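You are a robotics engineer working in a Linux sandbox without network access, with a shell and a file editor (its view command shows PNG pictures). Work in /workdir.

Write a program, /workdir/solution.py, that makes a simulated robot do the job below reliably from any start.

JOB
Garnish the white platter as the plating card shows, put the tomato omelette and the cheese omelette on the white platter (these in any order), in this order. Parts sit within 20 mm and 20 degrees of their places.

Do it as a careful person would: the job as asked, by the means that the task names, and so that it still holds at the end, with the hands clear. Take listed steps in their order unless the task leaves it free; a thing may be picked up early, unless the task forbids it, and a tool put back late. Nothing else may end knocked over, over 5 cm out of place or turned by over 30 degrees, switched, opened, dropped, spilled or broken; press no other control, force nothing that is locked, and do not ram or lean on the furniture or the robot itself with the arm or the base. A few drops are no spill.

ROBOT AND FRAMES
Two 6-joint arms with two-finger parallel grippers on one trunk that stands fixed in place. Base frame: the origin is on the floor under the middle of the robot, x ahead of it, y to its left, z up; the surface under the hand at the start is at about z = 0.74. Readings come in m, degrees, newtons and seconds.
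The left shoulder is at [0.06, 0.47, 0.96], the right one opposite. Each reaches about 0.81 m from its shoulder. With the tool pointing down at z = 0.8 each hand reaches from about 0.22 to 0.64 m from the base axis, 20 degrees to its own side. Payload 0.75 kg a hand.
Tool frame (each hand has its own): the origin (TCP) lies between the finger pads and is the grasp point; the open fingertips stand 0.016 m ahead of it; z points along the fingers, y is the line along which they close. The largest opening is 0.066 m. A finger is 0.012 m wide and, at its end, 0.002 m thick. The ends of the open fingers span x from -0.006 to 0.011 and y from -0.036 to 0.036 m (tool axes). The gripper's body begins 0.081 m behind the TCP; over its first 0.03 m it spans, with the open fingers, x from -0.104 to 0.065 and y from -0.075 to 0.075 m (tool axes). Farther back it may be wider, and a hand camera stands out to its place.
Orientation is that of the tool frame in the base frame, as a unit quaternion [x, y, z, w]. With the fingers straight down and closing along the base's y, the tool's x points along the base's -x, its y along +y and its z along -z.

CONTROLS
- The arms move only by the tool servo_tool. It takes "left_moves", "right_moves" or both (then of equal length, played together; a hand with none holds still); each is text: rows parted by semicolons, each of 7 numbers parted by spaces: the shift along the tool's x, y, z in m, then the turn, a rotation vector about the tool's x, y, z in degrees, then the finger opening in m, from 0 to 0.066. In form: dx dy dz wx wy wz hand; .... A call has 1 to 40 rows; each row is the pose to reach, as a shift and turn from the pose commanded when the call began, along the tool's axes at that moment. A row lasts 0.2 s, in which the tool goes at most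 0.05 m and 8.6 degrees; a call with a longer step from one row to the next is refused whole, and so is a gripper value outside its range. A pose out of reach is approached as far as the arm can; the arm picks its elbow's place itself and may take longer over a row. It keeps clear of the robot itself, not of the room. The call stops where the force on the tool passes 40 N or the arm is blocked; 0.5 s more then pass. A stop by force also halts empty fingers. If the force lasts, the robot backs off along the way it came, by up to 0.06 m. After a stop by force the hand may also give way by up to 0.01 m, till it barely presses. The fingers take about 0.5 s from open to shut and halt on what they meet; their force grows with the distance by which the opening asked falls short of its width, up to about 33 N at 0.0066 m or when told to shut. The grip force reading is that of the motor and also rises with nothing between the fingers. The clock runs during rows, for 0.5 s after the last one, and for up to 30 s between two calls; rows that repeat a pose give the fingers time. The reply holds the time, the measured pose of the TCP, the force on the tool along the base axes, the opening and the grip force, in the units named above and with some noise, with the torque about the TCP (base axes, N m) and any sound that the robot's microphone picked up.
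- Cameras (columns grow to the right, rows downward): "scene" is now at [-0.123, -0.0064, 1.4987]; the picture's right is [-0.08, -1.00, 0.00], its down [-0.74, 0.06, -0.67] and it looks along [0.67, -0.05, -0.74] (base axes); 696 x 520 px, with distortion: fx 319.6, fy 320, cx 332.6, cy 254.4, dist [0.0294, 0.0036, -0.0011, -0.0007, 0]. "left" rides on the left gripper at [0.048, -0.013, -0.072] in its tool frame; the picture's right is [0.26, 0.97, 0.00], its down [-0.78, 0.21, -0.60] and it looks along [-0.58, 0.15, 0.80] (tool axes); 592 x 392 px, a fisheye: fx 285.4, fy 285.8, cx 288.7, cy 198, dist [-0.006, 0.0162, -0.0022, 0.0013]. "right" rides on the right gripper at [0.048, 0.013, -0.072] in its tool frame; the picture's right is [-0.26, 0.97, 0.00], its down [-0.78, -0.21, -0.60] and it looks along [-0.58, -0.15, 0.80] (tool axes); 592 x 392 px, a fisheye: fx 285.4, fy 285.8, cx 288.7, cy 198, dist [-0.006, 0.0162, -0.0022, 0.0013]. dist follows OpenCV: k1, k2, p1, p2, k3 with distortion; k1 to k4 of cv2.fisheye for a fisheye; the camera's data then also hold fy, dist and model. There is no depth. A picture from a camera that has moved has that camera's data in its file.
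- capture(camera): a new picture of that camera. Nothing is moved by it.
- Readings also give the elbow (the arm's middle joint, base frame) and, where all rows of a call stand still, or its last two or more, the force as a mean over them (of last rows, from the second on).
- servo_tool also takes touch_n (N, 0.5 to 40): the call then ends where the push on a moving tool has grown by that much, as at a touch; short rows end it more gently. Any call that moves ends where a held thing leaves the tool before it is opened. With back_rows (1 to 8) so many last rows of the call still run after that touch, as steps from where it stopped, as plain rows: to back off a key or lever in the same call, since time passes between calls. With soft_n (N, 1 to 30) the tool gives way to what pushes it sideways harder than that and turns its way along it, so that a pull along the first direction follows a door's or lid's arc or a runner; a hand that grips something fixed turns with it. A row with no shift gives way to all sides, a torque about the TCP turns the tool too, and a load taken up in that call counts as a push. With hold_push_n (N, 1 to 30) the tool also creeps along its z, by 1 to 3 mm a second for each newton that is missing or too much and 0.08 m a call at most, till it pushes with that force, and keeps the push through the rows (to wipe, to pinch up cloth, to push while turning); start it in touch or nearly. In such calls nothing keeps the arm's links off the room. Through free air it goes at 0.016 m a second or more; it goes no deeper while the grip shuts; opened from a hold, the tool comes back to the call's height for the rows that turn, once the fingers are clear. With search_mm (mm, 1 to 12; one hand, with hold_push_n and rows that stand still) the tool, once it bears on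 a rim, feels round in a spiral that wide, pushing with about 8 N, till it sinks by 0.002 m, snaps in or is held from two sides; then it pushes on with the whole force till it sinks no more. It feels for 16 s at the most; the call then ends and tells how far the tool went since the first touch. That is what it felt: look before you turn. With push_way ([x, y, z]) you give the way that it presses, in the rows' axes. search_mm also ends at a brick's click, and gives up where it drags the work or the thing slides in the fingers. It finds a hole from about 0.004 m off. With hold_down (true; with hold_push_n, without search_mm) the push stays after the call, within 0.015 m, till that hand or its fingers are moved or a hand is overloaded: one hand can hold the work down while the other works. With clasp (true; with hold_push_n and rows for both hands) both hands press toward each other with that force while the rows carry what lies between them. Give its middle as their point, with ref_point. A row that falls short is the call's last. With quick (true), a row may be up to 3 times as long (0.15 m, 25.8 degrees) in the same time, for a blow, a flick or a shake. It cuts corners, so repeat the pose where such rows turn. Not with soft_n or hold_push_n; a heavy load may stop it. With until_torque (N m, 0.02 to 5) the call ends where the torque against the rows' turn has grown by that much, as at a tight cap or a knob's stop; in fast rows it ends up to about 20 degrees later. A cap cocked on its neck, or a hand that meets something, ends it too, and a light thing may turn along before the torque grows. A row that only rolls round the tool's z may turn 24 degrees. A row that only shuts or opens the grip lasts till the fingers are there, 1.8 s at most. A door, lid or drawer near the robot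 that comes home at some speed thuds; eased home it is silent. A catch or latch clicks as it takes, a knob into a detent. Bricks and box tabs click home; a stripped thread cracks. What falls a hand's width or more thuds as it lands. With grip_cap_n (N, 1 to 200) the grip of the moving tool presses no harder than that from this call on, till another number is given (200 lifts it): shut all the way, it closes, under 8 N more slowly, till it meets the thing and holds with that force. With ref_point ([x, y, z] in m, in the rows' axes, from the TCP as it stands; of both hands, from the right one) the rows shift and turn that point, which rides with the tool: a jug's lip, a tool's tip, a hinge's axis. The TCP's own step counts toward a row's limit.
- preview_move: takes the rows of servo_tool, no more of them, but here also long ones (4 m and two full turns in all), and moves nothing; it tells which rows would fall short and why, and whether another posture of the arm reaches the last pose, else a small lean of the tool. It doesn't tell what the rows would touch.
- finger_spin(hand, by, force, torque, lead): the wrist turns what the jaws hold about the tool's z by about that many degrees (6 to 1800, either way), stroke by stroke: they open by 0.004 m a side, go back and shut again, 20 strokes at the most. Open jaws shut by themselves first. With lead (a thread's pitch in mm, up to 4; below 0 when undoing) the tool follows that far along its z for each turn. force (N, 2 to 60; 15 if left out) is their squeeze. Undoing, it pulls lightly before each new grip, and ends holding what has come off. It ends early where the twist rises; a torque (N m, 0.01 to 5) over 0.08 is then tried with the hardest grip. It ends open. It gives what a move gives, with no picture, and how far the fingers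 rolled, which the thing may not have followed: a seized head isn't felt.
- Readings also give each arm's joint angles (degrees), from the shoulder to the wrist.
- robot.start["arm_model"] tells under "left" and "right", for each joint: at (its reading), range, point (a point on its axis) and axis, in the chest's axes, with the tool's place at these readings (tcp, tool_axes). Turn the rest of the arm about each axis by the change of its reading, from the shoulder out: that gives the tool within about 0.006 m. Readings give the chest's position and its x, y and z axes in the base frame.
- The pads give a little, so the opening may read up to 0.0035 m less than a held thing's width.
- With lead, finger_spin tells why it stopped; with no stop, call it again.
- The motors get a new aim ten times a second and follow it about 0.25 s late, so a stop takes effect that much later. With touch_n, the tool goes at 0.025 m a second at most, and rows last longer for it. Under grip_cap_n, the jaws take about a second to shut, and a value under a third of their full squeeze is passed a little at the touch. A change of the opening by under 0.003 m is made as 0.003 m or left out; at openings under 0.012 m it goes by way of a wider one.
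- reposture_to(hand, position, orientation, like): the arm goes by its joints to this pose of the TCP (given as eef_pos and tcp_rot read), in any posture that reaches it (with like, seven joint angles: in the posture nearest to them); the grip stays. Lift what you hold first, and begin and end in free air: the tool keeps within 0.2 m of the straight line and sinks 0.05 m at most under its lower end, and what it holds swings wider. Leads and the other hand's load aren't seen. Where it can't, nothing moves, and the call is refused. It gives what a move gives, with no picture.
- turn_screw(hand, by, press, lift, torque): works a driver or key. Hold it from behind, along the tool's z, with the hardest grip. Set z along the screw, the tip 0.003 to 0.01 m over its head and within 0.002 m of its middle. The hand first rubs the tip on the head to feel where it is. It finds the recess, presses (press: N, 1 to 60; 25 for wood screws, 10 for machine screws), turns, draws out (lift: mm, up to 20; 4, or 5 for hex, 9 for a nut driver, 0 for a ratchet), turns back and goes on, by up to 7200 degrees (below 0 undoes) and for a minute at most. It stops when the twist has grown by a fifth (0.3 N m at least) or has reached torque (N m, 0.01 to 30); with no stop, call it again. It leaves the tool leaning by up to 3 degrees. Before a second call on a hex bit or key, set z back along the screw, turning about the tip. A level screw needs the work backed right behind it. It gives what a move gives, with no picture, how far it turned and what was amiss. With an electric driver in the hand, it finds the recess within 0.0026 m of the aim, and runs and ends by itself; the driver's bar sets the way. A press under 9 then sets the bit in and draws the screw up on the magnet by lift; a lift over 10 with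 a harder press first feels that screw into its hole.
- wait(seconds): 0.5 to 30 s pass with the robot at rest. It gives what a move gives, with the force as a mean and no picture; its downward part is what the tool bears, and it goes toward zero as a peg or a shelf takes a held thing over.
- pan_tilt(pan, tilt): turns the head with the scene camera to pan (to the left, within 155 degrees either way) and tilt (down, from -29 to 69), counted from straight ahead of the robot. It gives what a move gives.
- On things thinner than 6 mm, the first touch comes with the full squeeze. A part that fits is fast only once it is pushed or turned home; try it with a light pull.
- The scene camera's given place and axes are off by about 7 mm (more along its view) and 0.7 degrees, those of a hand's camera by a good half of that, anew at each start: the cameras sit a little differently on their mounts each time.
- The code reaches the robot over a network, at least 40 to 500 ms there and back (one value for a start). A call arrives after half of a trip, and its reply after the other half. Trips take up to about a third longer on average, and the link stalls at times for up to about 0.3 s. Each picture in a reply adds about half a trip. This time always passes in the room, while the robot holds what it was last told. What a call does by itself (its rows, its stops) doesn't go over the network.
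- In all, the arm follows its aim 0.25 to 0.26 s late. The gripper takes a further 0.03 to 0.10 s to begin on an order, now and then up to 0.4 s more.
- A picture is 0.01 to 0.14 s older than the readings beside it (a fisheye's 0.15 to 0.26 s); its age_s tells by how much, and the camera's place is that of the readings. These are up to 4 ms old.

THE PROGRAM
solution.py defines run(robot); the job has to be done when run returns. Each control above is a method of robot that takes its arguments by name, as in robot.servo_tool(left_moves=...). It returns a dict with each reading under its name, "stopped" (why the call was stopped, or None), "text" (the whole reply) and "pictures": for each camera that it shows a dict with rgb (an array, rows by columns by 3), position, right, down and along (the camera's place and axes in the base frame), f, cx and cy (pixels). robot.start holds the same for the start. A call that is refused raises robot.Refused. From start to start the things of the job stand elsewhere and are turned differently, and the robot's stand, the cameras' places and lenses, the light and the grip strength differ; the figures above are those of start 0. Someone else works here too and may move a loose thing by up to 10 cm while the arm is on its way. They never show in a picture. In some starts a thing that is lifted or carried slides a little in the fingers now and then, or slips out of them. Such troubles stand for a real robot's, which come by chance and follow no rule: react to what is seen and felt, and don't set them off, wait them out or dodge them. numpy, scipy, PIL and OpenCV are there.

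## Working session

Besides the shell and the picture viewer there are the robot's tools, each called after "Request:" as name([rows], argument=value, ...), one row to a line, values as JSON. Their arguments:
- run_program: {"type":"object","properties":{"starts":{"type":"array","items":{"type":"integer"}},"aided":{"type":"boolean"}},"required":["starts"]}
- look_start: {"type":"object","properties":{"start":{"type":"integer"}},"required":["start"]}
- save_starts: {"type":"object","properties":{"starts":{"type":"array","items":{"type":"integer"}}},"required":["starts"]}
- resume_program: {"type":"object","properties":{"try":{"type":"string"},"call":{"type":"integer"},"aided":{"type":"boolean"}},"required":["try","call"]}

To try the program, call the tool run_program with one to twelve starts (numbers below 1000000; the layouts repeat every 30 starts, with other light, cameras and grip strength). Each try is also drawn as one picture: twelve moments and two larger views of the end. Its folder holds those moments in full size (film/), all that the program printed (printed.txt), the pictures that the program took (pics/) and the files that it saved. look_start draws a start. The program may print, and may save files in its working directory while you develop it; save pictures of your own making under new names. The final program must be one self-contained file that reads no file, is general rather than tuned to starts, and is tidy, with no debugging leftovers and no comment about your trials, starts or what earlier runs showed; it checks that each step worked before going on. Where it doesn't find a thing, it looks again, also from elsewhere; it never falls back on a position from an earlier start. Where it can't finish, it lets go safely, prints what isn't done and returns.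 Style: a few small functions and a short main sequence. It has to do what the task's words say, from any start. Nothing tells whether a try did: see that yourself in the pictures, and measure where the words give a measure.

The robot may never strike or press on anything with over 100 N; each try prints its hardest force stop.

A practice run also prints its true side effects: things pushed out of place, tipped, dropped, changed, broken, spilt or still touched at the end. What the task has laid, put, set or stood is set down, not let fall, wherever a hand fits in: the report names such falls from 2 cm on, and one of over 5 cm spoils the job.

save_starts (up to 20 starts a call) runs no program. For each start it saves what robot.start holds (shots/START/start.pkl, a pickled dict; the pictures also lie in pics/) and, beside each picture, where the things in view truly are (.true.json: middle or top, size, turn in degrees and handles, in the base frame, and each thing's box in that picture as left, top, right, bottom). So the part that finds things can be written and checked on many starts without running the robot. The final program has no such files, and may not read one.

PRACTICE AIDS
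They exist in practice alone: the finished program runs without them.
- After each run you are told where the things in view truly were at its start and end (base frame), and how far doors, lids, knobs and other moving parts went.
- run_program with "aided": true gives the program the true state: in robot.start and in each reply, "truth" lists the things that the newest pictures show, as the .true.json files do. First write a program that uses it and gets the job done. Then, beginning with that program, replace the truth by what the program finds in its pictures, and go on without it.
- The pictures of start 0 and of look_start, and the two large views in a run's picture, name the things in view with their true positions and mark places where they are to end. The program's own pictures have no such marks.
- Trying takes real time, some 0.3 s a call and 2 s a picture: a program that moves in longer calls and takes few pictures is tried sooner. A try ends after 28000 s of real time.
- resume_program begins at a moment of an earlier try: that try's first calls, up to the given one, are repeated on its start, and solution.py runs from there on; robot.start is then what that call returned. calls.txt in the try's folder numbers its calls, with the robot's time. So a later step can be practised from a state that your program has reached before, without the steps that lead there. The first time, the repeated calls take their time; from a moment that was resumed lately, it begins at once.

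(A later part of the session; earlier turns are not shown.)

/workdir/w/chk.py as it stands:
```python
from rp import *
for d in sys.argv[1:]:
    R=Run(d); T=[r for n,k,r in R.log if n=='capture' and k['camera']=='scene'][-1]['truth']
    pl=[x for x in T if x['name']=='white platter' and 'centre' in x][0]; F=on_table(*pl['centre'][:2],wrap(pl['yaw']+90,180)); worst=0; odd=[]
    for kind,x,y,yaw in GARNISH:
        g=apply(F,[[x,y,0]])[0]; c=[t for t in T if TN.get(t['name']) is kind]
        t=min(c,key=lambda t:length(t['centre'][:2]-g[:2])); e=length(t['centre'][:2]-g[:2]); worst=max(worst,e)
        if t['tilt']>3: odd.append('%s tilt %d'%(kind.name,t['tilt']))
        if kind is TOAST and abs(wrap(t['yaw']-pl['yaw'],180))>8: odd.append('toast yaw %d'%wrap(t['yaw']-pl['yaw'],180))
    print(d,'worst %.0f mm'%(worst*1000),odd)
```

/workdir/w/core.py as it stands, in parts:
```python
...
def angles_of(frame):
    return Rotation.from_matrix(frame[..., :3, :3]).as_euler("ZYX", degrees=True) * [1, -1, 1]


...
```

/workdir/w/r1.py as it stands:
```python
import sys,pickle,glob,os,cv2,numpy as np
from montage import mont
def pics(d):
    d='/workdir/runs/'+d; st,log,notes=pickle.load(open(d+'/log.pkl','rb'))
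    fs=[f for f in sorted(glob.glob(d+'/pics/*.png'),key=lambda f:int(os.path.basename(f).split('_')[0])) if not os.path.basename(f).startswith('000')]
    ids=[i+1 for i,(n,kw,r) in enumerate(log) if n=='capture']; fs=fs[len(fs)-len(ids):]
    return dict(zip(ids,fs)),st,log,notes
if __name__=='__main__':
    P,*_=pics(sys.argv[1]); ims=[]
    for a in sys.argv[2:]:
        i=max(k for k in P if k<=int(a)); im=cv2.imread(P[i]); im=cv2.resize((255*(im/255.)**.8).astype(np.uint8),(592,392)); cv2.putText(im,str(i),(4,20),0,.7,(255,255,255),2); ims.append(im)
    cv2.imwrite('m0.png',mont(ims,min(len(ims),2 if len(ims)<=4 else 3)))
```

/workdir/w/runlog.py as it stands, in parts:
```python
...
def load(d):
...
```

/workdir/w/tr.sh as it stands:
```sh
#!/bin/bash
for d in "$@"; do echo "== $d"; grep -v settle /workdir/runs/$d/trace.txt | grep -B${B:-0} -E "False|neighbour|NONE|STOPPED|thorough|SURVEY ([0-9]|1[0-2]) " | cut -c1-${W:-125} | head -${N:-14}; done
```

Request:
run_program(starts=[311,312,313,314,315,316,317,318,319,320], aided=true)

```text
start 311: the program ran to its end; ended at 1120 s after 605 calls; force stops 0; side effects: none; picture: runs/032_start311/film.png
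truly, at the start (base frame, m): white platter middle [0.415, -0.029, 0.748], turned -87.0 degrees; tomato slice middle [0.315, -0.253, 0.758], turned 9.0 degrees; tomato slice middle [0.436, -0.431, 0.758], turned -161.0 degrees; tomato slice middle [0.503, -0.536, 0.746], turned -153.0 degrees; tomato slice middle [0.407, -0.542, 0.746], turned -39.0 degrees; grilled mushroom middle [0.295, -0.393, 0.762], turned -13.0 degrees; grilled mushroom middle [0.677, -0.348, 0.75], turned -55.0 degrees; grilled mushroom middle [0.615, -0.453, 0.75], turned -166.0 degrees; toast triangle middle [0.466, -0.312, 0.759], turned -85.0 degrees; toast triangle middle [0.552, -0.302, 0.759], turned 79.0 degrees; blue relish pot middle [0.513, -0.398, 0.765], turned -9.0 degrees; parsley tuft middle [0.369, -0.443, 0.763], turned -113.0 degrees; tomato omelette middle [0.455, 0.296, 0.787]; white platter top [0.415, -0.029, 0.746], turned -87.0 degrees; cheese omelette middle [0.455, 0.193, 0.788]; green garnish board middle [0.444, -0.356, 0.746], turned -93.0 degrees
truly, at the end (base frame, m): white platter middle [0.413, -0.026, 0.748], turned -88.0 degrees; tomato slice middle [0.483, 0.088, 0.752], turned 85.0 degrees; tomato slice middle [0.435, 0.09, 0.752], turned 173.0 degrees; tomato slice middle [0.336, 0.078, 0.752], turned -146.0 degrees; tomato slice middle [0.387, 0.083, 0.752], turned -39.0 degrees; grilled mushroom middle [0.433, -0.143, 0.756], turned -21.0 degrees; grilled mushroom middle [0.34, -0.147, 0.756], turned -114.0 degrees; grilled mushroom middle [0.392, -0.145, 0.756], turned -171.0 degrees; toast triangle middle [0.495, -0.068, 0.753], turned 92.0 degrees; toast triangle middle [0.492, 0.015, 0.753], turned 92.0 degrees; blue relish pot middle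 [0.488, -0.136, 0.759], turned -14.0 degrees; parsley tuft middle [0.329, -0.033, 0.757], turned -125.0 degrees; tomato omelette middle [0.411, 0.017, 0.757]; white platter top [0.413, -0.026, 0.746], turned -88.0 degrees; cheese omelette middle [0.408, -0.061, 0.757]; stoneware mixing bowl middle [0.42, 0.65, 0.945], turned 90.0 degrees
truly, parts that move: omelette iron lid turns from 0 (shut) to 104 (open) degrees: 104 at the start, 104 to 104 on the way, 104 at the end
The platter is ready.
calls 605 {'survey': 5, 'pick_up': 13, 'put_down': 13} 843s 496 MB

start 312: the program ran to its end; ended at 906 s after 508 calls; force stops 0; side effects: none; picture: runs/032_start312/film.png
truly, at the start (base frame, m): white platter middle [0.411, -0.078, 0.748], turned -91.0 degrees; tomato slice middle [0.415, -0.528, 0.746], turned 75.0 degrees; tomato slice middle [0.389, -0.323, 0.758], turned 49.0 degrees; tomato slice middle [0.347, -0.525, 0.746], turned -3.0 degrees; tomato slice middle [0.392, -0.453, 0.758], turned -47.0 degrees; grilled mushroom middle [0.577, -0.144, 0.756], turned -156.0 degrees; grilled mushroom middle [0.583, -0.373, 0.762], turned 99.0 degrees; grilled mushroom middle [0.572, -0.492, 0.755], turned 54.0 degrees; toast triangle middle [0.476, -0.33, 0.759], turned -82.0 degrees; toast triangle middle [0.497, -0.541, 0.747], turned 142.0 degrees; blue relish pot middle [0.549, -0.302, 0.765], turned -128.0 degrees; parsley tuft middle [0.603, -0.208, 0.751], turned 133.0 degrees; tomato omelette middle [0.455, 0.297, 0.787]; white platter top [0.411, -0.078, 0.746], turned -91.0 degrees; cheese omelette middle [0.455, 0.193, 0.788]; omelette iron lid middle [0.559, 0.245, 0.876], turned to 104.0 degrees (shut 0.0, open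 104.0)
truly, at the end (base frame, m): white platter middle [0.412, -0.078, 0.748], turned -91.0 degrees; tomato slice middle [0.339, 0.038, 0.752], turned 73.0 degrees; tomato slice middle [0.489, 0.035, 0.752], turned 30.0 degrees; tomato slice middle [0.388, 0.037, 0.752], turned -18.0 degrees; tomato slice middle [0.439, 0.037, 0.752], turned -62.0 degrees; grilled mushroom middle [0.426, -0.193, 0.756], turned -96.0 degrees; grilled mushroom middle [0.378, -0.192, 0.756], turned 116.0 degrees; grilled mushroom middle [0.331, -0.193, 0.756], turned 14.0 degrees; toast triangle middle [0.489, -0.038, 0.753], turned 88.0 degrees; toast triangle middle [0.488, -0.119, 0.753], turned 88.0 degrees; blue relish pot middle [0.48, -0.191, 0.759], turned -130.0 degrees; parsley tuft middle [0.324, -0.077, 0.757], turned 179.0 degrees; tomato omelette middle [0.413, -0.033, 0.757]; white platter top [0.412, -0.078, 0.746], turned -91.0 degrees; cheese omelette middle [0.406, -0.111, 0.757]; stoneware mixing bowl middle [0.42, 0.65, 0.945], turned 90.0 degrees
truly, parts that move: omelette iron lid turns from 0 (shut) to 104 (open) degrees: 104 at the start, 104 to 104 on the way, 104 at the end
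The platter is ready.
calls 508 {'survey': 3, 'pick_up': 13, 'put_down': 13} 699s 341 MB

start 313: the program ran to its end; ended at 974 s after 582 calls; force stops 0; side effects: none; picture: runs/032_start313/film.png
truly, at the start (base frame, m): white platter middle [0.417, -0.057, 0.748], turned -88.0 degrees; tomato slice middle [0.345, -0.287, 0.758], turned -120.0 degrees; tomato slice middle [0.472, -0.551, 0.746], turned -65.0 degrees; tomato slice middle [0.336, -0.484, 0.756], turned 31.0 degrees; tomato slice middle [0.285, -0.365, 0.754], turned -84.0 degrees; grilled mushroom middle [0.569, -0.515, 0.75], turned -73.0 degrees; grilled mushroom middle [0.671, -0.418, 0.75], turned 154.0 degrees; grilled mushroom middle [0.582, -0.383, 0.762], turned 131.0 degrees; toast triangle middle [0.428, -0.337, 0.759], turned 157.0 degrees; toast triangle middle [0.586, -0.298, 0.759], turned -2.0 degrees; blue relish pot middle [0.487, -0.455, 0.765], turned -11.0 degrees; parsley tuft middle [0.413, -0.261, 0.757], turned -116.0 degrees; tomato omelette middle [0.455, 0.296, 0.787]; white platter top [0.417, -0.057, 0.746], turned -88.0 degrees; cheese omelette middle [0.455, 0.193, 0.788]; green garnish board middle [0.455, -0.375, 0.746], turned -90.0 degrees
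truly, at the end (base frame, m): white platter middle [0.417, -0.057, 0.748], turned -88.0 degrees; tomato slice middle [0.487, 0.058, 0.752], turned -50.0 degrees; tomato slice middle [0.338, 0.055, 0.752], turned -59.0 degrees; tomato slice middle [0.388, 0.06, 0.752], turned 159.0 degrees; tomato slice middle [0.438, 0.06, 0.752], turned 165.0 degrees; grilled mushroom middle [0.388, -0.174, 0.756], turned -113.0 degrees; grilled mushroom middle [0.343, -0.174, 0.756], turned 176.0 degrees; grilled mushroom middle [0.436, -0.173, 0.756], turned 133.0 degrees; toast triangle middle [0.496, -0.092, 0.753], turned 91.0 degrees; toast triangle middle [0.494, -0.01, 0.753], turned 91.0 degrees; blue relish pot middle [0.49, -0.165, 0.759], turned -10.0 degrees; parsley tuft middle [0.335, -0.059, 0.757], turned -36.0 degrees; tomato omelette middle [0.415, -0.013, 0.757]; white platter top [0.417, -0.057, 0.746], turned -88.0 degrees; cheese omelette middle [0.41, -0.09, 0.757]; stoneware mixing bowl middle [0.42, 0.65, 0.945], turned 90.0 degrees
truly, parts that move: omelette iron lid turns from 0 (shut) to 104 (open) degrees: 104 at the start, 104 to 104 on the way, 104 at the end
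The platter is ready.
calls 582 {'survey': 4, 'pick_up': 14, 'put_down': 13} 763s 334 MB

start 314: the program ran to its end; ended at 1009 s after 584 calls; force stops 0; side effects: none; picture: runs/032_start314/film.png
truly, at the start (base frame, m): white platter middle [0.418, -0.062, 0.748], turned -91.0 degrees; tomato slice middle [0.742, -0.366, 0.746], turned -52.0 degrees; tomato slice middle [0.317, -0.543, 0.746], turned 128.0 degrees; tomato slice middle [0.272, -0.299, 0.746], turned 0.0 degrees; tomato slice middle [0.302, -0.367, 0.758], turned 162.0 degrees; grilled mushroom middle [0.41, -0.33, 0.762], turned -27.0 degrees; grilled mushroom middle [0.532, -0.523, 0.75], turned -71.0 degrees; grilled mushroom middle [0.455, -0.523, 0.75], turned -97.0 degrees; toast triangle middle [0.381, -0.411, 0.759], turned -93.0 degrees; toast triangle middle [0.584, -0.279, 0.759], turned -91.0 degrees; blue relish pot middle [0.487, -0.439, 0.765], turned -159.0 degrees; parsley tuft middle [0.389, -0.515, 0.751], turned -139.0 degrees; tomato omelette middle [0.455, 0.296, 0.787]; white platter top [0.418, -0.062, 0.746], turned -91.0 degrees; cheese omelette middle [0.455, 0.193, 0.788]; green garnish board middle [0.455, -0.375, 0.746], turned -90.0 degrees
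truly, at the end (base frame, m): white platter middle [0.418, -0.062, 0.748], turned -91.0 degrees; tomato slice middle [0.393, 0.048, 0.752], turned -53.0 degrees; tomato slice middle [0.343, 0.049, 0.752], turned -3.0 degrees; tomato slice middle [0.494, 0.052, 0.752], turned -1.0 degrees; tomato slice middle [0.45, 0.052, 0.752], turned 131.0 degrees; grilled mushroom middle [0.437, -0.177, 0.756], turned -29.0 degrees; grilled mushroom middle [0.341, -0.177, 0.756], turned -79.0 degrees; grilled mushroom middle [0.385, -0.18, 0.756], turned -101.0 degrees; toast triangle middle [0.497, -0.103, 0.753], turned 89.0 degrees; toast triangle middle [0.498, -0.024, 0.753], turned 90.0 degrees; blue relish pot middle [0.488, -0.177, 0.759], turned -155.0 degrees; parsley tuft middle [0.334, -0.06, 0.757], turned 159.0 degrees; tomato omelette middle [0.417, -0.018, 0.757]; white platter top [0.418, -0.062, 0.746], turned -91.0 degrees; cheese omelette middle [0.407, -0.098, 0.757]; stoneware mixing bowl middle [0.42, 0.65, 0.945], turned 90.0 degrees
truly, parts that move: omelette iron lid turns from 0 (shut) to 104 (open) degrees: 104 at the start, 104 to 104 on the way, 104 at the end
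The platter is ready.
calls 584 {'survey': 4, 'pick_up': 15, 'put_down': 14} 767s 340 MB

start 315: the program ran to its end; ended at 961 s after 550 calls; force stops 0; side effects: none; picture: runs/032_start315/film.png
truly, at the start (base frame, m): white platter middle [0.41, -0.051, 0.748], turned -93.0 degrees; tomato slice middle [0.345, -0.336, 0.758], turned 119.0 degrees; tomato slice middle [0.273, -0.364, 0.746], turned -175.0 degrees; tomato slice middle [0.309, -0.476, 0.758], turned 0.0 degrees; tomato slice middle [0.424, -0.28, 0.758], turned 103.0 degrees; grilled mushroom middle [0.39, -0.497, 0.75], turned -103.0 degrees; grilled mushroom middle [0.571, -0.507, 0.75], turned 169.0 degrees; grilled mushroom middle [0.442, -0.52, 0.75], turned 83.0 degrees; toast triangle middle [0.682, -0.366, 0.747], turned -76.0 degrees; toast triangle middle [0.504, -0.338, 0.759], turned -160.0 degrees; blue relish pot middle [0.603, -0.383, 0.765], turned 134.0 degrees; parsley tuft middle [0.631, -0.482, 0.751], turned 74.0 degrees; tomato omelette middle [0.455, 0.296, 0.787]; white platter top [0.41, -0.051, 0.746], turned -93.0 degrees; cheese omelette middle [0.455, 0.193, 0.788]; green garnish board middle [0.455, -0.375, 0.746], turned -90.0 degrees
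truly, at the end (base frame, m): white platter middle [0.41, -0.051, 0.748], turned -93.0 degrees; tomato slice middle [0.442, 0.062, 0.752], turned 175.0 degrees; tomato slice middle [0.392, 0.061, 0.752], turned -154.0 degrees; tomato slice middle [0.341, 0.066, 0.752], turned -36.0 degrees; tomato slice middle [0.49, 0.058, 0.752], turned 170.0 degrees; grilled mushroom middle [0.418, -0.168, 0.756], turned -167.0 degrees; grilled mushroom middle [0.325, -0.162, 0.756], turned 110.0 degrees; grilled mushroom middle [0.373, -0.163, 0.756], turned 62.0 degrees; toast triangle middle [0.487, -0.094, 0.753], turned 86.0 degrees; toast triangle middle [0.493, -0.015, 0.753], turned 86.0 degrees; blue relish pot middle [0.475, -0.165, 0.759], turned 142.0 degrees; parsley tuft middle [0.326, -0.048, 0.757], turned 120.0 degrees; tomato omelette middle [0.41, -0.007, 0.757]; white platter top [0.41, -0.051, 0.746], turned -93.0 degrees; cheese omelette middle [0.402, -0.085, 0.757]; stoneware mixing bowl middle [0.42, 0.65, 0.945], turned 90.0 degrees
truly, parts that move: omelette iron lid turns from 0 (shut) to 104 (open) degrees: 104 at the start, 104 to 104 on the way, 104 at the end
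The platter is ready.
calls 550 {'survey': 3, 'pick_up': 14, 'put_down': 14} 753s 359 MB

start 316: the program ran to its end; ended at 1120 s after 572 calls; force stops 0; side effects: none; picture: runs/032_start316/film.png
truly, at the start (base frame, m): white platter middle [0.395, -0.071, 0.748], turned -89.0 degrees; tomato slice middle [0.285, -0.297, 0.754], turned 180.0 degrees; tomato slice middle [0.331, -0.525, 0.746], turned 93.0 degrees; tomato slice middle [0.581, -0.54, 0.746], turned 93.0 degrees; tomato slice middle [0.492, -0.552, 0.746], turned -53.0 degrees; grilled mushroom middle [0.425, -0.296, 0.762], turned 70.0 degrees; grilled mushroom middle [0.501, -0.375, 0.762], turned 31.0 degrees; grilled mushroom middle [0.302, -0.421, 0.762], turned 23.0 degrees; toast triangle middle [0.49, -0.295, 0.759], turned -99.0 degrees; toast triangle middle [0.591, -0.283, 0.759], turned 86.0 degrees; blue relish pot middle [0.626, -0.386, 0.761], turned 60.0 degrees; parsley tuft middle [0.63, -0.158, 0.751], turned 92.0 degrees; tomato omelette middle [0.455, 0.297, 0.787]; white platter top [0.395, -0.071, 0.746], turned -89.0 degrees; cheese omelette middle [0.455, 0.193, 0.788]; omelette iron lid middle [0.559, 0.245, 0.876], turned to 104.0 degrees (shut 0.0, open 104.0)
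truly, at the end (base frame, m): white platter middle [0.395, -0.072, 0.748], turned -89.0 degrees; tomato slice middle [0.469, 0.044, 0.752], turned 78.0 degrees; tomato slice middle [0.419, 0.043, 0.752], turned 83.0 degrees; tomato slice middle [0.317, 0.038, 0.752], turned 94.0 degrees; tomato slice middle [0.367, 0.04, 0.752], turned -50.0 degrees; grilled mushroom middle [0.414, -0.188, 0.756], turned 70.0 degrees; grilled mushroom middle [0.367, -0.189, 0.756], turned 32.0 degrees; grilled mushroom middle [0.322, -0.188, 0.756], turned 32.0 degrees; toast triangle middle [0.473, -0.032, 0.753], turned 91.0 degrees; toast triangle middle [0.476, -0.109, 0.753], turned 90.0 degrees; blue relish pot middle [0.465, -0.184, 0.759], turned 51.0 degrees; parsley tuft middle [0.313, -0.074, 0.757], turned 6.0 degrees; tomato omelette middle [0.39, -0.025, 0.757]; white platter top [0.395, -0.072, 0.746], turned -89.0 degrees; cheese omelette middle [0.386, -0.104, 0.757]; stoneware mixing bowl middle [0.42, 0.65, 0.945], turned 90.0 degrees
truly, parts that move: omelette iron lid turns from 0 (shut) to 104 (open) degrees: 104 at the start, 104 to 104 on the way, 104 at the end
The platter is ready.
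calls 572 {'survey': 3, 'pick_up': 15, 'put_down': 15} 806s 432 MB

start 317: the program ran to its end; ended at 853 s after 497 calls; force stops 0; side effects: none; picture: runs/032_start317/film.png
truly, at the start (base frame, m): white platter middle [0.396, -0.068, 0.748], turned -89.0 degrees; tomato slice middle [0.279, -0.402, 0.753], turned -172.0 degrees; tomato slice middle [0.353, -0.376, 0.758], turned -88.0 degrees; tomato slice middle [0.355, -0.492, 0.754], turned 22.0 degrees; tomato slice middle [0.403, -0.307, 0.758], turned -70.0 degrees; grilled mushroom middle [0.543, -0.444, 0.762], turned 144.0 degrees; grilled mushroom middle [0.588, -0.229, 0.75], turned -173.0 degrees; grilled mushroom middle [0.283, -0.532, 0.75], turned 126.0 degrees; toast triangle middle [0.475, -0.33, 0.759], turned -82.0 degrees; toast triangle middle [0.646, -0.481, 0.747], turned -140.0 degrees; blue relish pot middle [0.514, -0.527, 0.753], turned -63.0 degrees; parsley tuft middle [0.626, -0.383, 0.757], turned 76.0 degrees; tomato omelette middle [0.455, 0.296, 0.787]; white platter top [0.396, -0.068, 0.746], turned -89.0 degrees; cheese omelette middle [0.455, 0.193, 0.788]; green garnish board middle [0.455, -0.375, 0.746], turned -90.0 degrees
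truly, at the end (base frame, m): white platter middle [0.396, -0.068, 0.748], turned -89.0 degrees; tomato slice middle [0.37, 0.043, 0.752], turned -149.0 degrees; tomato slice middle [0.42, 0.046, 0.752], turned -126.0 degrees; tomato slice middle [0.32, 0.045, 0.752], turned 9.0 degrees; tomato slice middle [0.469, 0.046, 0.752], turned -6.0 degrees; grilled mushroom middle [0.368, -0.184, 0.756], turned 142.0 degrees; grilled mushroom middle [0.412, -0.186, 0.756], turned 156.0 degrees; grilled mushroom middle [0.319, -0.185, 0.756], turned 110.0 degrees; toast triangle middle [0.475, -0.027, 0.753], turned 90.0 degrees; toast triangle middle [0.476, -0.107, 0.753], turned 90.0 degrees; blue relish pot middle [0.467, -0.18, 0.759], turned -57.0 degrees; parsley tuft middle [0.311, -0.069, 0.757], turned -148.0 degrees; tomato omelette middle [0.391, -0.02, 0.757]; white platter top [0.396, -0.068, 0.746], turned -89.0 degrees; cheese omelette middle [0.388, -0.099, 0.758]; stoneware mixing bowl middle [0.42, 0.65, 0.945], turned 90.0 degrees
truly, parts that move: omelette iron lid turns from 0 (shut) to 104 (open) degrees: 104 at the start, 104 to 104 on the way, 104 at the end
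The platter is ready.
calls 497 {'survey': 3, 'pick_up': 13, 'put_down': 13} 684s 357 MB

start 318: the program ran to its end; ended at 857 s after 474 calls; force stops 0; side effects: none; picture: runs/032_start318/film.png
truly, at the start (base frame, m): white platter middle [0.393, -0.052, 0.748], turned 94.0 degrees; tomato slice middle [0.299, -0.292, 0.758], turned -16.0 degrees; tomato slice middle [0.395, -0.422, 0.758], turned -132.0 degrees; tomato slice middle [0.295, -0.508, 0.746], turned -3.0 degrees; tomato slice middle [0.403, -0.307, 0.758], turned -70.0 degrees; grilled mushroom middle [0.618, -0.492, 0.754], turned -172.0 degrees; grilled mushroom middle [0.365, -0.544, 0.75], turned -140.0 degrees; grilled mushroom middle [0.306, -0.383, 0.762], turned 163.0 degrees; toast triangle middle [0.475, -0.33, 0.759], turned -82.0 degrees; toast triangle middle [0.573, -0.26, 0.756], turned -78.0 degrees; blue relish pot middle [0.489, -0.445, 0.765], turned 166.0 degrees; parsley tuft middle [0.448, -0.518, 0.751], turned 108.0 degrees; tomato omelette middle [0.455, 0.296, 0.787]; white platter top [0.393, -0.052, 0.746], turned 94.0 degrees; cheese omelette middle [0.455, 0.193, 0.788]; omelette iron lid middle [0.559, 0.245, 0.876], turned to 104.0 degrees (shut 0.0, open 104.0)
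truly, at the end (base frame, m): white platter middle [0.392, -0.052, 0.748], turned 94.0 degrees; tomato slice middle [0.41, 0.065, 0.752], turned -71.0 degrees; tomato slice middle [0.36, 0.062, 0.752], turned -143.0 degrees; tomato slice middle [0.308, 0.056, 0.752], turned -44.0 degrees; tomato slice middle [0.461, 0.068, 0.752], turned -3.0 degrees; grilled mushroom middle [0.32, -0.173, 0.756], turned -124.0 degrees; grilled mushroom middle [0.369, -0.169, 0.756], turned -134.0 degrees; grilled mushroom middle [0.417, -0.166, 0.756], turned 162.0 degrees; toast triangle middle [0.474, -0.086, 0.753], turned 93.0 degrees; toast triangle middle [0.469, -0.003, 0.753], turned 93.0 degrees; blue relish pot middle [0.471, -0.158, 0.759], turned 155.0 degrees; parsley tuft middle [0.307, -0.056, 0.757], turned 67.0 degrees; tomato omelette middle [0.388, -0.007, 0.757]; white platter top [0.392, -0.052, 0.746], turned -86.0 degrees; cheese omelette middle [0.385, -0.084, 0.757]; stoneware mixing bowl middle [0.42, 0.65, 0.945], turned 90.0 degrees
truly, parts that move: omelette iron lid turns from 0 (shut) to 104 (open) degrees: 104 at the start, 104 to 104 on the way, 104 at the end
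The platter is ready.
calls 474 {'survey': 3, 'pick_up': 13, 'put_down': 13} 675s 355 MB

start 319: the program ran to its end; ended at 857 s after 525 calls; force stops 0; side effects: none; picture: runs/032_start319/film.png
truly, at the start (base frame, m): white platter middle [0.47, -0.07, 0.748], turned -90.0 degrees; tomato slice middle [0.34, -0.458, 0.756], turned 46.0 degrees; tomato slice middle [0.443, -0.319, 0.758], turned 102.0 degrees; tomato slice middle [0.533, -0.563, 0.746], turned -4.0 degrees; tomato slice middle [0.774, -0.5, 0.746], turned 148.0 degrees; grilled mushroom middle [0.375, -0.303, 0.762], turned 40.0 degrees; grilled mushroom middle [0.453, -0.445, 0.762], turned -40.0 degrees; grilled mushroom middle [0.649, -0.228, 0.75], turned -100.0 degrees; toast triangle middle [0.343, -0.374, 0.758], turned -5.0 degrees; toast triangle middle [0.546, -0.338, 0.759], turned -19.0 degrees; blue relish pot middle [0.445, -0.521, 0.753], turned -84.0 degrees; parsley tuft middle [0.732, -0.397, 0.751], turned 79.0 degrees; tomato omelette middle [0.505, 0.296, 0.787]; white platter top [0.47, -0.07, 0.746], turned -90.0 degrees; cheese omelette middle [0.505, 0.193, 0.788]; omelette iron lid middle [0.609, 0.245, 0.876], turned to 104.0 degrees (shut 0.0, open 104.0)
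truly, at the end (base frame, m): white platter middle [0.47, -0.07, 0.748], turned -90.0 degrees; tomato slice middle [0.496, 0.043, 0.752], turned -67.0 degrees; tomato slice middle [0.545, 0.045, 0.752], turned -172.0 degrees; tomato slice middle [0.445, 0.044, 0.752], turned 66.0 degrees; tomato slice middle [0.392, 0.042, 0.752], turned -176.0 degrees; grilled mushroom middle [0.485, -0.187, 0.756], turned 53.0 degrees; grilled mushroom middle [0.393, -0.186, 0.756], turned -56.0 degrees; grilled mushroom middle [0.437, -0.187, 0.756], turned -174.0 degrees; toast triangle middle [0.549, -0.108, 0.753], turned 88.0 degrees; toast triangle middle [0.547, -0.028, 0.753], turned 89.0 degrees; blue relish pot middle [0.54, -0.182, 0.759], turned -86.0 degrees; parsley tuft middle [0.384, -0.069, 0.757], turned 76.0 degrees; tomato omelette middle [0.469, -0.027, 0.757]; white platter top [0.47, -0.07, 0.746], turned -90.0 degrees; cheese omelette middle [0.459, -0.1, 0.758]; stoneware mixing bowl middle [0.47, 0.65, 0.945], turned 90.0 degrees
truly, parts that move: omelette iron lid turns from 0 (shut) to 104 (open) degrees: 104 at the start, 104 to 104 on the way, 104 at the end
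The platter is ready.
calls 525 {'survey': 3, 'pick_up': 13, 'put_down': 13} 682s 286 MB

start 320: the program ran to its end; ended at 985 s after 514 calls; force stops 0; side effects: none; picture: runs/032_start320/film.png
truly, at the start (base frame, m): white platter middle [0.411, -0.054, 0.748], turned -90.0 degrees; tomato slice middle [0.33, -0.305, 0.758], turned -90.0 degrees; tomato slice middle [0.476, -0.406, 0.758], turned 122.0 degrees; tomato slice middle [0.278, -0.459, 0.753], turned 66.0 degrees; tomato slice middle [0.406, -0.321, 0.758], turned -77.0 degrees; grilled mushroom middle [0.469, -0.507, 0.75], turned -162.0 degrees; grilled mushroom middle [0.306, -0.536, 0.75], turned 143.0 degrees; grilled mushroom middle [0.647, -0.464, 0.75], turned 90.0 degrees; toast triangle middle [0.468, -0.293, 0.759], turned -83.0 degrees; toast triangle middle [0.586, -0.516, 0.747], turned 75.0 degrees; blue relish pot middle [0.57, -0.41, 0.765], turned -42.0 degrees; parsley tuft middle [0.415, -0.502, 0.751], turned -4.0 degrees; tomato omelette middle [0.455, 0.296, 0.787]; white platter top [0.411, -0.054, 0.746], turned -90.0 degrees; cheese omelette middle [0.455, 0.193, 0.788]; green garnish board middle [0.455, -0.375, 0.746], turned -90.0 degrees
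truly, at the end (base frame, m): white platter middle [0.41, -0.05, 0.748], turned -90.0 degrees; tomato slice middle [0.436, 0.063, 0.752], turned -48.0 degrees; tomato slice middle [0.388, 0.06, 0.752], turned 137.0 degrees; tomato slice middle [0.337, 0.057, 0.752], turned 96.0 degrees; tomato slice middle [0.486, 0.063, 0.752], turned 6.0 degrees; grilled mushroom middle [0.427, -0.17, 0.756], turned 167.0 degrees; grilled mushroom middle [0.38, -0.169, 0.756], turned 141.0 degrees; grilled mushroom middle [0.333, -0.171, 0.756], turned 104.0 degrees; toast triangle middle [0.488, -0.015, 0.753], turned 89.0 degrees; toast triangle middle [0.488, -0.096, 0.753], turned 90.0 degrees; blue relish pot middle [0.483, -0.165, 0.759], turned -42.0 degrees; parsley tuft middle [0.328, -0.055, 0.757], turned -79.0 degrees; tomato omelette middle [0.409, -0.007, 0.757]; white platter top [0.41, -0.05, 0.746], turned -90.0 degrees; cheese omelette middle [0.401, -0.083, 0.757]; stoneware mixing bowl middle [0.42, 0.65, 0.945], turned 90.0 degrees
truly, parts that move: omelette iron lid turns from 0 (shut) to 104 (open) degrees: 104 at the start, 104 to 104 on the way, 104 at the end
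The platter is ready.
calls 514 {'survey': 3, 'pick_up': 13, 'put_down': 13} 746s 352 MB
```

```bash
cd /workdir/w && python chk.py ../runs/032_*; ./tr.sh ../runs/032_* | cut -c1-200 | head -70
```

```text
../runs/032_start311 worst 7 mm []
../runs/032_start312 worst 4 mm []
../runs/032_start313 worst 5 mm []
../runs/032_start314 worst 6 mm []
../runs/032_start315 worst 3 mm []
../runs/032_start316 worst 4 mm []
../runs/032_start317 worst 2 mm []
../runs/032_start318 worst 4 mm []
../runs/032_start319 worst 4 mm []
../runs/032_start320 worst 7 mm []
== ../runs/032_start311
 220 inspect relish pot False 0.85 [ 518 -391  766] t0 y0
--
 325   plan thorough NONE
 325   plan NONE
== ../runs/032_start312
 405   STOPPED stopped in row 2 (left hand): the held thing left the tool; the commanded pose is now the measured one
== ../runs/032_start313
 286   pick False open 52.5 width 33.6
== ../runs/032_start314
 160   pick False open 61.6 width 43.2
== ../runs/032_start315
== ../runs/032_start316
 365   plan thorough r c32.0 pick [312 -83 769] [150  56   0] o51 | place [156 -46  -2] o41 goal [ 382 -106  757] t0 y165
== ../runs/032_start317
== ../runs/032_start318
== ../runs/032_start319
== ../runs/032_start320
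```

View /workdir/runs/032_start316/film.png

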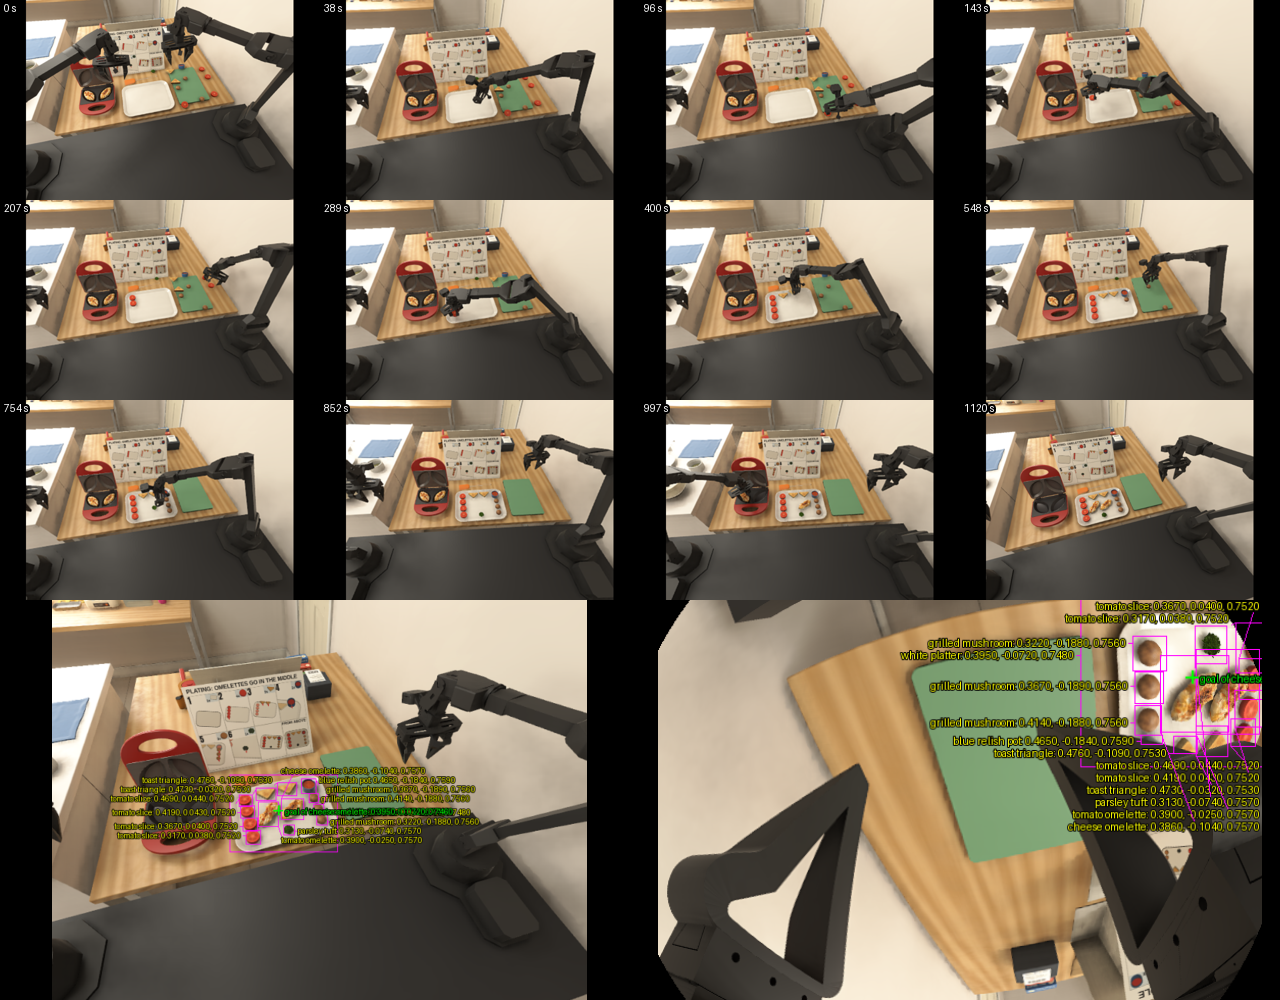

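```bash
cd /workdir/w && grep -v "settle" ../runs/032_start311/trace.txt | sed -n 28,75p | cut -c1-220; echo; awk '$1>=385 && $1<=425' ../runs/032_start312/trace.txt | cut -c1-200
```

```text
 170     hover 0.98 [-0.1  0.4 -1. ]
 175   pick True open 37.7 width 38.5
 185   put True
 189 inspect toast triangle True 0.93 [491  22 753] t0 y-86
 193 inspect toast triangle True 0.93 [ 473 -305  760] t0 y95
 193   plan r c2.9 pick [ 473 -306  773] [-84   8   0] o58 | place [94 16  0] o48 goal [497 -59 753] t0 y-86
 196     hover 1.02 [ 1.   0.4 -0.3]
 203   pick True open 37.7 width 38.5
 212   put True
 216 inspect toast triangle True 0.88 [495 -61 753] t0 y-86
 220 inspect relish pot False 0.85 [ 518 -391  766] t0 y0
 258 SURVEY 13 [ 0.4114 -0.0217  3.4916] rel0.80 par0.91 tom0.83 tom0.83 tom0.82 tom0.85 ome0.78 ome0.72 toa0.84 toa0.87 mus0.91 mus0.78 mus0.81 undone 7
 262 inspect relish pot True 1.11 [ 563 -301  765] t0 y-4
 262   plan r c0.0 pick [ 566 -300  781] [25  8  0] o66 | place [18  8  0] o60 goal [ 489 -129  760] t0 y18
 267     hover 1.23 [ 0.4  0.4 -1. ]
 272   pick True open 48.3 width 50.0
 283   put True
 287 inspect relish pot True 1.04 [ 489 -130  759] t0 y21
 293 inspect mushroom True 0.90 [ 300 -389  763] t0 y-1
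 293   plan r c0.9 pick [ 303 -387  772] [28  0  0] o53 | place [18  0  0] o43 goal [ 434 -138  756] t0 y18
 299     hover 0.98 [-0.1 -0.1 -0. ]
 303   pick True open 31.3 width 33.6
 313   put True
 319 inspect mushroom True 0.78 [ 435 -138  756] t0 y18
 325 inspect mushroom True 0.74 [ 682 -338  747] t0 y0
 325   plan thorough NONE
 325   plan NONE
 363 SURVEY 13 [ 0.4137 -0.0202  3.4431] rel0.73 par0.92 tom0.84 tom0.82 tom0.79 tom0.76 ome0.73 ome0.77 toa0.76 toa0.80 mus0.77 mus0.79 mus0.79 undone 5
 369 inspect mushroom True 0.74 [ 627 -444  747] t27 y-4
 369   plan r c3.2 pick [ 629 -445  758] [-22  -4   0] o53 | place [-27  24   0] o43 goal [ 389 -139  756] t0 y-26
 371     hover 0.83 [-0.6 -0.1  0.2]
 381   pick True open 31.3 width 33.6
 389   put True
 395 inspect mushroom True 0.81 [ 393 -139  755] t0 y-26
 401 inspect mushroom True 0.79 [ 682 -336  749] t0 y3
 401   plan r c4.2 pick [ 680 -340  760] [63 32  0] o53 | place [ 3 32  0] o43 goal [ 342 -142  756] t0 y3
 404     hover 0.91 [-0.1 -0.4 -0.3]
 409   pick True open 31.3 width 33.6
 414   put True
 420 inspect mushroom True 0.78 [ 341 -142  755] t0 y3
 424 inspect parsley tuft True 0.90 [ 373 -436  759] t0 y0
 424   plan r c0.5 pick [ 374 -435  772] [31  8  0] o51 | place [18  8  0] o41 goal [328 -25 757] t0 y18
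 429     hover 0.86 [-1.3  1.4 -0. ]
 434   pick True open 32.0 width 31.0
 443   put True
 447 inspect parsley tuft True 0.91 [328 -29 756] t0 y18
 487 SURVEY 13 [ 0.4136 -0.0223  3.3786] rel0.77 par0.88 tom0.84 tom0.88 tom0.84 tom0.82 ome0.73 ome0.66 toa0.83 toa0.89 mus0.77 mus0.76 mus0.78 undone 2
 492 inspect omelette True 0.80 [453 199 787] t0 y145

 389 SURVEY 13 [ 0.4093 -0.0788 -0.9069] rel0.90 par0.92 tom0.92 tom0.89 tom0.84 tom0.87 ome0.75 ome0.75 toa0.93 toa0.89 mus0.84 mus0.86 mus0.86 undone 2
 394 inspect omelette True 0.84 [455 193 788] t0 y143
 394   plan l c3.2 pick [452 195 807] [-36  24   0] o57 | place [-56  24   0] o58 goal [ 401 -111  759] t0 y124
 398       settle 3 [ 0.3 -0.   0.5] lead [4.1 0.1 8.1] o58.0
 399     hover 0.83 [ 0.3 -0.   0.3]
 403       settle 4 [ 0.  -0.5  0.1] lead [-0.9  4.2 -5.4] o58.0
 404       settle 1 [-1.1  0.3 -0.1] lead [ 0.1  3.9 -5.4] o58.0
 405   STOPPED stopped in row 2 (left hand): the held thing left the tool; the commanded pose is now the measured one
 407       settle 2 [-1.6  0.6  3.5] lead [0.  0.  0.1] o42.1
 412       settle 4 [ 0.6 -1.1  0.8] lead [-2.3 -0.8 -4.8] o33.4
 414   pick True open 19.9 width 48.9
 419       settle 4 [ 0.2  1.6 -4.4] lead [-2.7 -2.5  8.6] o19.9
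 423       settle 4 [ 1.  -0.8 -1.5] lead [-5.  -1.2  2.5] o20.1
 425   put True
```

```bash
cd /workdir/w && cat rp.py | head -60; cat src/h_plan.py
```

```text
"""Offline replay of notes in new-style logs."""
from core import *
import core,time,sys
from r1 import pics,mont
from multiprocessing import Pool
K={k.name:k for k in (TOMATO,TOAST,POT,MUSHROOM,PARSLEY,OMELETTE)}
TN={'tomato slice':TOMATO,'toast triangle':TOAST,'blue relish pot':POT,'grilled mushroom':MUSHROOM,'parsley tuft':PARSLEY,'tomato omelette':OMELETTE,'cheese omelette':OMELETTE}
def tilt(f): return np.degrees(np.arccos(np.clip(f[2,2],-1,1)))
class Run:
    def __init__(s,d): s.d=d; s.P,s.start,s.log,s.notes=pics(d)
    def world(s,S):
        w=World(s); w.places,w.scene_errors,w.spatula=S['places'].copy(),S['scene'],S['spatula']; w.parts=[Part(K[n],f.copy(),c) for n,f,c in S['parts']]
        for h,e in zip(w.hands,S['errors']): h.errors=e
        return w
    def views(s,w,n0,n1):
        out=[]; H={h.side:h for h in w.hands}
        for i in range(max(n0-6,0),n1):
            n,kw,r=s.log[i]
            if n=='capture' and i>=n0:
                c=kw['camera']; pic=dict(r['pictures'][c],rgb=cv2.imread(s.P[i+1])[...,::-1].copy()); v=View(pic,H.get(c)); v.call=i+1
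                if c=='scene': v.frame=v.given@nudge(w.scene_errors)
                out.append(v)
            elif 'left_eef_pos' in r:
                for h in w.hands: h.read(r)
        return out
    def note(s,name,end): return [n for n in s.notes if n[0]==name and n[2]==end][0]
    def case(s,n):
        w=s.world(n[4] if n[0]=='survey' else n[3]); return w,s.views(w,n[1],n[2]),None if n[5] is None else w.parts[n[5]]
def crop(v,c,half=80,zoom=1.3):
    p=v.project(np.array([c]))[0]; M=np.array([[zoom,0,zoom*(half-p[0])],[0,zoom,zoom*(half-p[1])]])
    return cv2.warpAffine(v.lens['rgb'][...,::-1].copy(),M,(int(round(2*half*zoom)),)*2,flags=cv2.INTER_CUBIC),M
def show(v,p,half=70,size=260,gam=.8,text=''):
    im,M=crop(v,p.centre,half,size/2/half); im=(255*(im/255.)**gam).astype(np.uint8)
    for q in np.vstack(v.outline(p.kind,p.frame)): cv2.circle(im,tuple(((M@[*q,1])*16).astype(int)),12,(255,255,0),-1,cv2.LINE_AA,4)
    cv2.putText(im,text,(2,14),0,.45,(255,0,0),1); return im
def torgb(c):
    g=c[...,0]-(c[...,1]-c[...,2])/3; return np.clip(np.exp(np.dstack([g-c[...,2],g,g+c[...,1]]))-10,0,255).astype(np.uint8)

# ---------------------------------------------------------------- planning a transfer

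PAD = np.array([0.0035, 0, 0.016])  # the middle between the fingertips, in the tool's frame
GAPS = ((0.010, 0), (0.006, 0.4), (0.0035, 1.2))  # room between an open finger and the part, and its cost


@dataclass
class Transfer:
    """How one hand takes a part to a goal: tool poses and finger openings at both ends."""
    cost: float
    hand: Hand = None
    goal: np.ndarray = None
    pick: np.ndarray = None
    place: np.ndarray = None
    width: float = 0
    pick_opening: float = 0
    place_opening: float = 0


def cheapest(transfers):
    return min(transfers, key=lambda transfer: transfer.cost)


def grasps(kind, standing, thorough):
    """Tool poses in a part's frame, with the part's width between the fingers and a cost for each."""
    skews = (0, -15, 15, -30, 30, -47, 47) if kind is TOAST and not standing else [0]
    depths = [-1] if kind is OMELETTE else (2, 4, 6.5, 9, 13)
    shorts = (0, 4, 7) if thorough and kind.round else [0]  # millimetres short of the part's middle
    options = product([0] if kind.round else (0, 180), skews, range(-128, 129, 4 if thorough else 8), depths, shorts)
    side, skew, lean, depth, short = np.array(list(options)).T
    upright = turn(0, 0, 90 * standing)
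    across = kind.shape @ upright[:3, :3]
    waist = across[abs(across[:, 1]) > abs(across[:, 1]).max() - 1e-4, 2].mean() * (not standing)
    width = np.ptp(across[:, 1]) * np.interp(abs(skew), (0, 15, 30, 47), (1, 1.035, 1.155, 1.35))
    middle = pose(np.c_[-np.clip(skew / 2700, -0.015, 0.015) - short / 1000, 0 * skew, waist + 0 * skew])
    tools = middle @ upright @ turn(side + skew, lean) @ DOWN @ pose(np.outer(depth / 1000, [0, 0, 1]) - PAD)
    return tools, width, abs(skew) / 10 + short / 3 + np.interp(depth, (2, 4, 9), (1.6, 0.5, 0)) * (kind is not OMELETTE)


def retreat(tool, distance):
    """A tool pose drawn back as straight up as the flat sides of its fingers allow."""
    across = tool[..., :3, 1]
    return pose(distance * unit([0, 0, 1] - across * across[..., 2:])) @ tool


def tool_costs(hand, relief, tools, widths, gaps):
    """The cost of having the tool at each pose around a part, and the best opening there."""
    cost, opening = np.full(tools.shape[:-2], np.inf), np.zeros(tools.shape[:-2])
    usable = tools[..., 2, 2] < -0.55
    for distance in (0, 0.035):
        usable[usable] = hand.reaches(retreat(tools[usable], distance)) if usable.any() else []
    if not usable.any():
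        return cost, opening
    tools, widths = tools[usable], np.broadcast_to(widths, usable.shape)[usable]
    fingers, body = hand_points(0)
    sides = np.repeat([[0, 0.5, 0], [0, -0.5, 0]], len(fingers) // 2, 0)

    def crowding(openings):
        overlap = relief.overlap(apply(tools, fingers + sides * openings[:, None, None]))
        return np.where(overlap[:, 0] < -0.0005, np.clip(overlap / 0.003 + 0.7, 0, 1) @ [3, 2, 0.8, 0.3], np.inf)

    openings = np.array([np.minimum(widths + 2 * gap, OPEN) for gap, _ in gaps])
    shut = crowding(widths)
    costs = np.array([np.maximum(shut, crowding(each)) + extra for each, (_, extra) in zip(openings, gaps)])
    clearance = -relief.overlap(apply(tools, body))[:, -2:]
    yaw, lean, roll = angles_of(tools @ DOWN).T
    span = length(hand.posture(tools)[0] - hand.shoulder)
    strain = (wrap(yaw - hand.facing) / 110) ** 2 + ((lean - 8) / 45) ** 2 + (roll / 25) ** 2
    tightness = np.where(clearance[:, 0] > 0.002, np.interp(clearance[:, 1], (0, 0.015), (3, 0)), np.inf)
    cost[usable] = costs.min(0) + strain + np.interp(span, (0.57, 0.6), (0, 1)) + tightness
    opening[usable] = openings[costs.argmin(0), np.arange(len(tools))]
    return cost, opening


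def resting(kind, frames, relief):
    """The frames, raised or lowered until the part rests on what is below it."""
    return pose(relief.overlap(apply(frames, kind.shape))[..., :1] * [0, 0, 1]) @ frames


def free_spots(kind, goal, relief):
    """The goal at each yaw allowed, shifted a little where something is in the way, and the cost of each."""
    shifts = np.vstack([[0, 0, 0], ring(0.004, 0, 8), ring(0.008, 0, 8), ring(0.011, 0, 8)])
    spots = pose(shifts) @ (goal @ turn(kind.yaws))[:, None]
    overlap = relief.overlap(apply(spots, kind.shape))
    cost = np.clip(overlap / 0.003, 0, 1) @ [4, 2, 0.3, 0] + length(shifts) / 0.006
    cost[overlap[..., 0] > 0.002] = np.inf
    return spots[np.arange(len(spots)), cost.argmin(1)], cost.min(1) + (np.abs(kind.yaws) / 7) ** 1.5 * (kind is TOAST)


def plan_transfer(hand, relief, part, goal, tilts, thorough):
    """The best way for a hand to take a part to a goal, where it may be let go tilted by one of these angles."""
    kind, standing, tilts = part.kind, part.standing, np.union1d(tilts, np.negative(tilts))
    tools, widths, cost = grasps(kind, standing, thorough)
    ways = block(range(0, 360 if kind.round else 1, 5 if thorough else 15), [0], [0] if standing else (-16, -8, 0, 8, 16))
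    picks = (part.frame @ turn(*ways.T))[:, None] @ tools
    pick_cost, pick_opening = tool_costs(hand, relief, picks, widths, [(0.0045, 0)] if kind is OMELETTE else GAPS)
    pick_cost += (ways[:, 2:] / 11) ** 2 + cost
    held = np.argsort(pick_cost.min(0))[:min(np.isfinite(pick_cost.min(0)).sum(), 200)]
    if not len(held):
        return Transfer(np.inf)
    spots, spot_cost = free_spots(kind, goal, relief)
    leans, rolls = ([0], tilts) if standing else (tilts, (-8, 0, 8))
    spot, lean, roll = np.array(list(product(range(len(spots)), leans, rolls))).T
    ends = spots[spot] @ turn(0, lean, roll)
    places = (ends if kind is OMELETTE else resting(kind, ends, relief))[:, None] @ tools[held]
    place_cost, place_opening = tool_costs(hand, relief, places, widths[held], ((0.005, 0), (0.003, 0.5)))
    place_cost += (spot_cost[spot] + abs(lean / 10) ** 1.5 + abs(roll / 8) ** 1.5)[:, None]
    total = pick_cost.min(0)[held] + place_cost.min(0)
    best = total.argmin()
    pick, place = (pick_cost[:, held[best]].argmin(), held[best]), (place_cost[:, best].argmin(), best)
    return Transfer(total[best], hand, spots[spot[place[0]]], picks[pick], places[place],
                    widths[held[best]], pick_opening[pick], place_opening[place])


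def on_platter(world, kind, x, y, yaw):
    return world.platter @ pose((x, y, 0.006 - kind.shape[:, 2].min())) @ turn(yaw)


def plan(world, part, goal, thorough=False):
    """The next transfer toward a goal: straight there, or else to a stop in the platter's middle for a new grip."""
    def best(start, end, tilts=(0, 8, 16)):
        return cheapest(plan_transfer(hand, relief, start, end, tilts, thorough and start is part) for hand in world.hands)

    relief, kind = Relief(world, without=part), part.kind
    options = [best(part, goal)]
    if options[0].cost > (14 if kind is OMELETTE else 6):
        tilts = (0, 16) if part.frame[2, 2] > 0.5 else (0, 16, 32, 44, 54, 66, 78)
        for y, yaw in product((-0.03, 0.04), [0] if kind.round else range(0, 360, 60)):
            first = best(part, on_platter(world, kind, -0.01, y, yaw), tilts)
            if np.isfinite(first.cost):
                first.cost += best(Part(kind, first.goal), goal).cost + 0.5
                options.append(first)
    return cheapest(options) if thorough or np.isfinite(cheapest(options).cost) else plan(world, part, goal, True)
```

```bash
cd /workdir/w && python - <<'E'
import pickle, numpy as np
st,log,notes=pickle.load(open('../runs/032_start311/log.pkl','rb'))
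from core import angles_of
for n in notes:
    if n[0] in('survey',):
        s=n[4]; sp=s['spatula']
        print(n[0],n[1],n[2],'places',s['places'].round(3).tolist(),'spat',None if sp is None else (sp[:3,3].round(3),angles_of(sp).round()))
E
```

```text
survey 0 39 places [[0.414, -0.024, 3.839], [0.448, -0.35, -1.682], [0.645, -0.091, 0.831], [0.45, 0.252, 1.115]] spat (array([0.586, 0.03 , 0.74 ]), array([ 1., -0.,  0.]))
survey 220 258 places [[0.411, -0.022, 3.492], [0.45, -0.349, -1.984], [0.644, -0.091, 0.975], [0.449, 0.25, 1.092]] spat (array([0.586, 0.028, 0.74 ]), array([ 1., -0.,  0.]))
survey 325 363 places [[0.414, -0.02, 3.443], [0.451, -0.349, -1.909], [0.646, -0.09, 0.884], [0.45, 0.252, 1.252]] spat (array([0.588, 0.032, 0.74 ]), array([ 1., -0.,  0.]))
survey 449 487 places [[0.414, -0.022, 3.379], [0.447, -0.35, -2.575], [0.645, -0.093, 0.73], [0.451, 0.251, 1.114]] spat (array([0.586, 0.028, 0.74 ]), array([ 1., -0.,  0.]))
survey 566 604 places [[0.412, -0.023, 3.509], [0.446, -0.35, -2.63], [0.645, -0.093, 0.823], [0.45, 0.25, 1.003]] spat (array([0.586, 0.026, 0.74 ]), array([ 1., -0.,  0.]))
```

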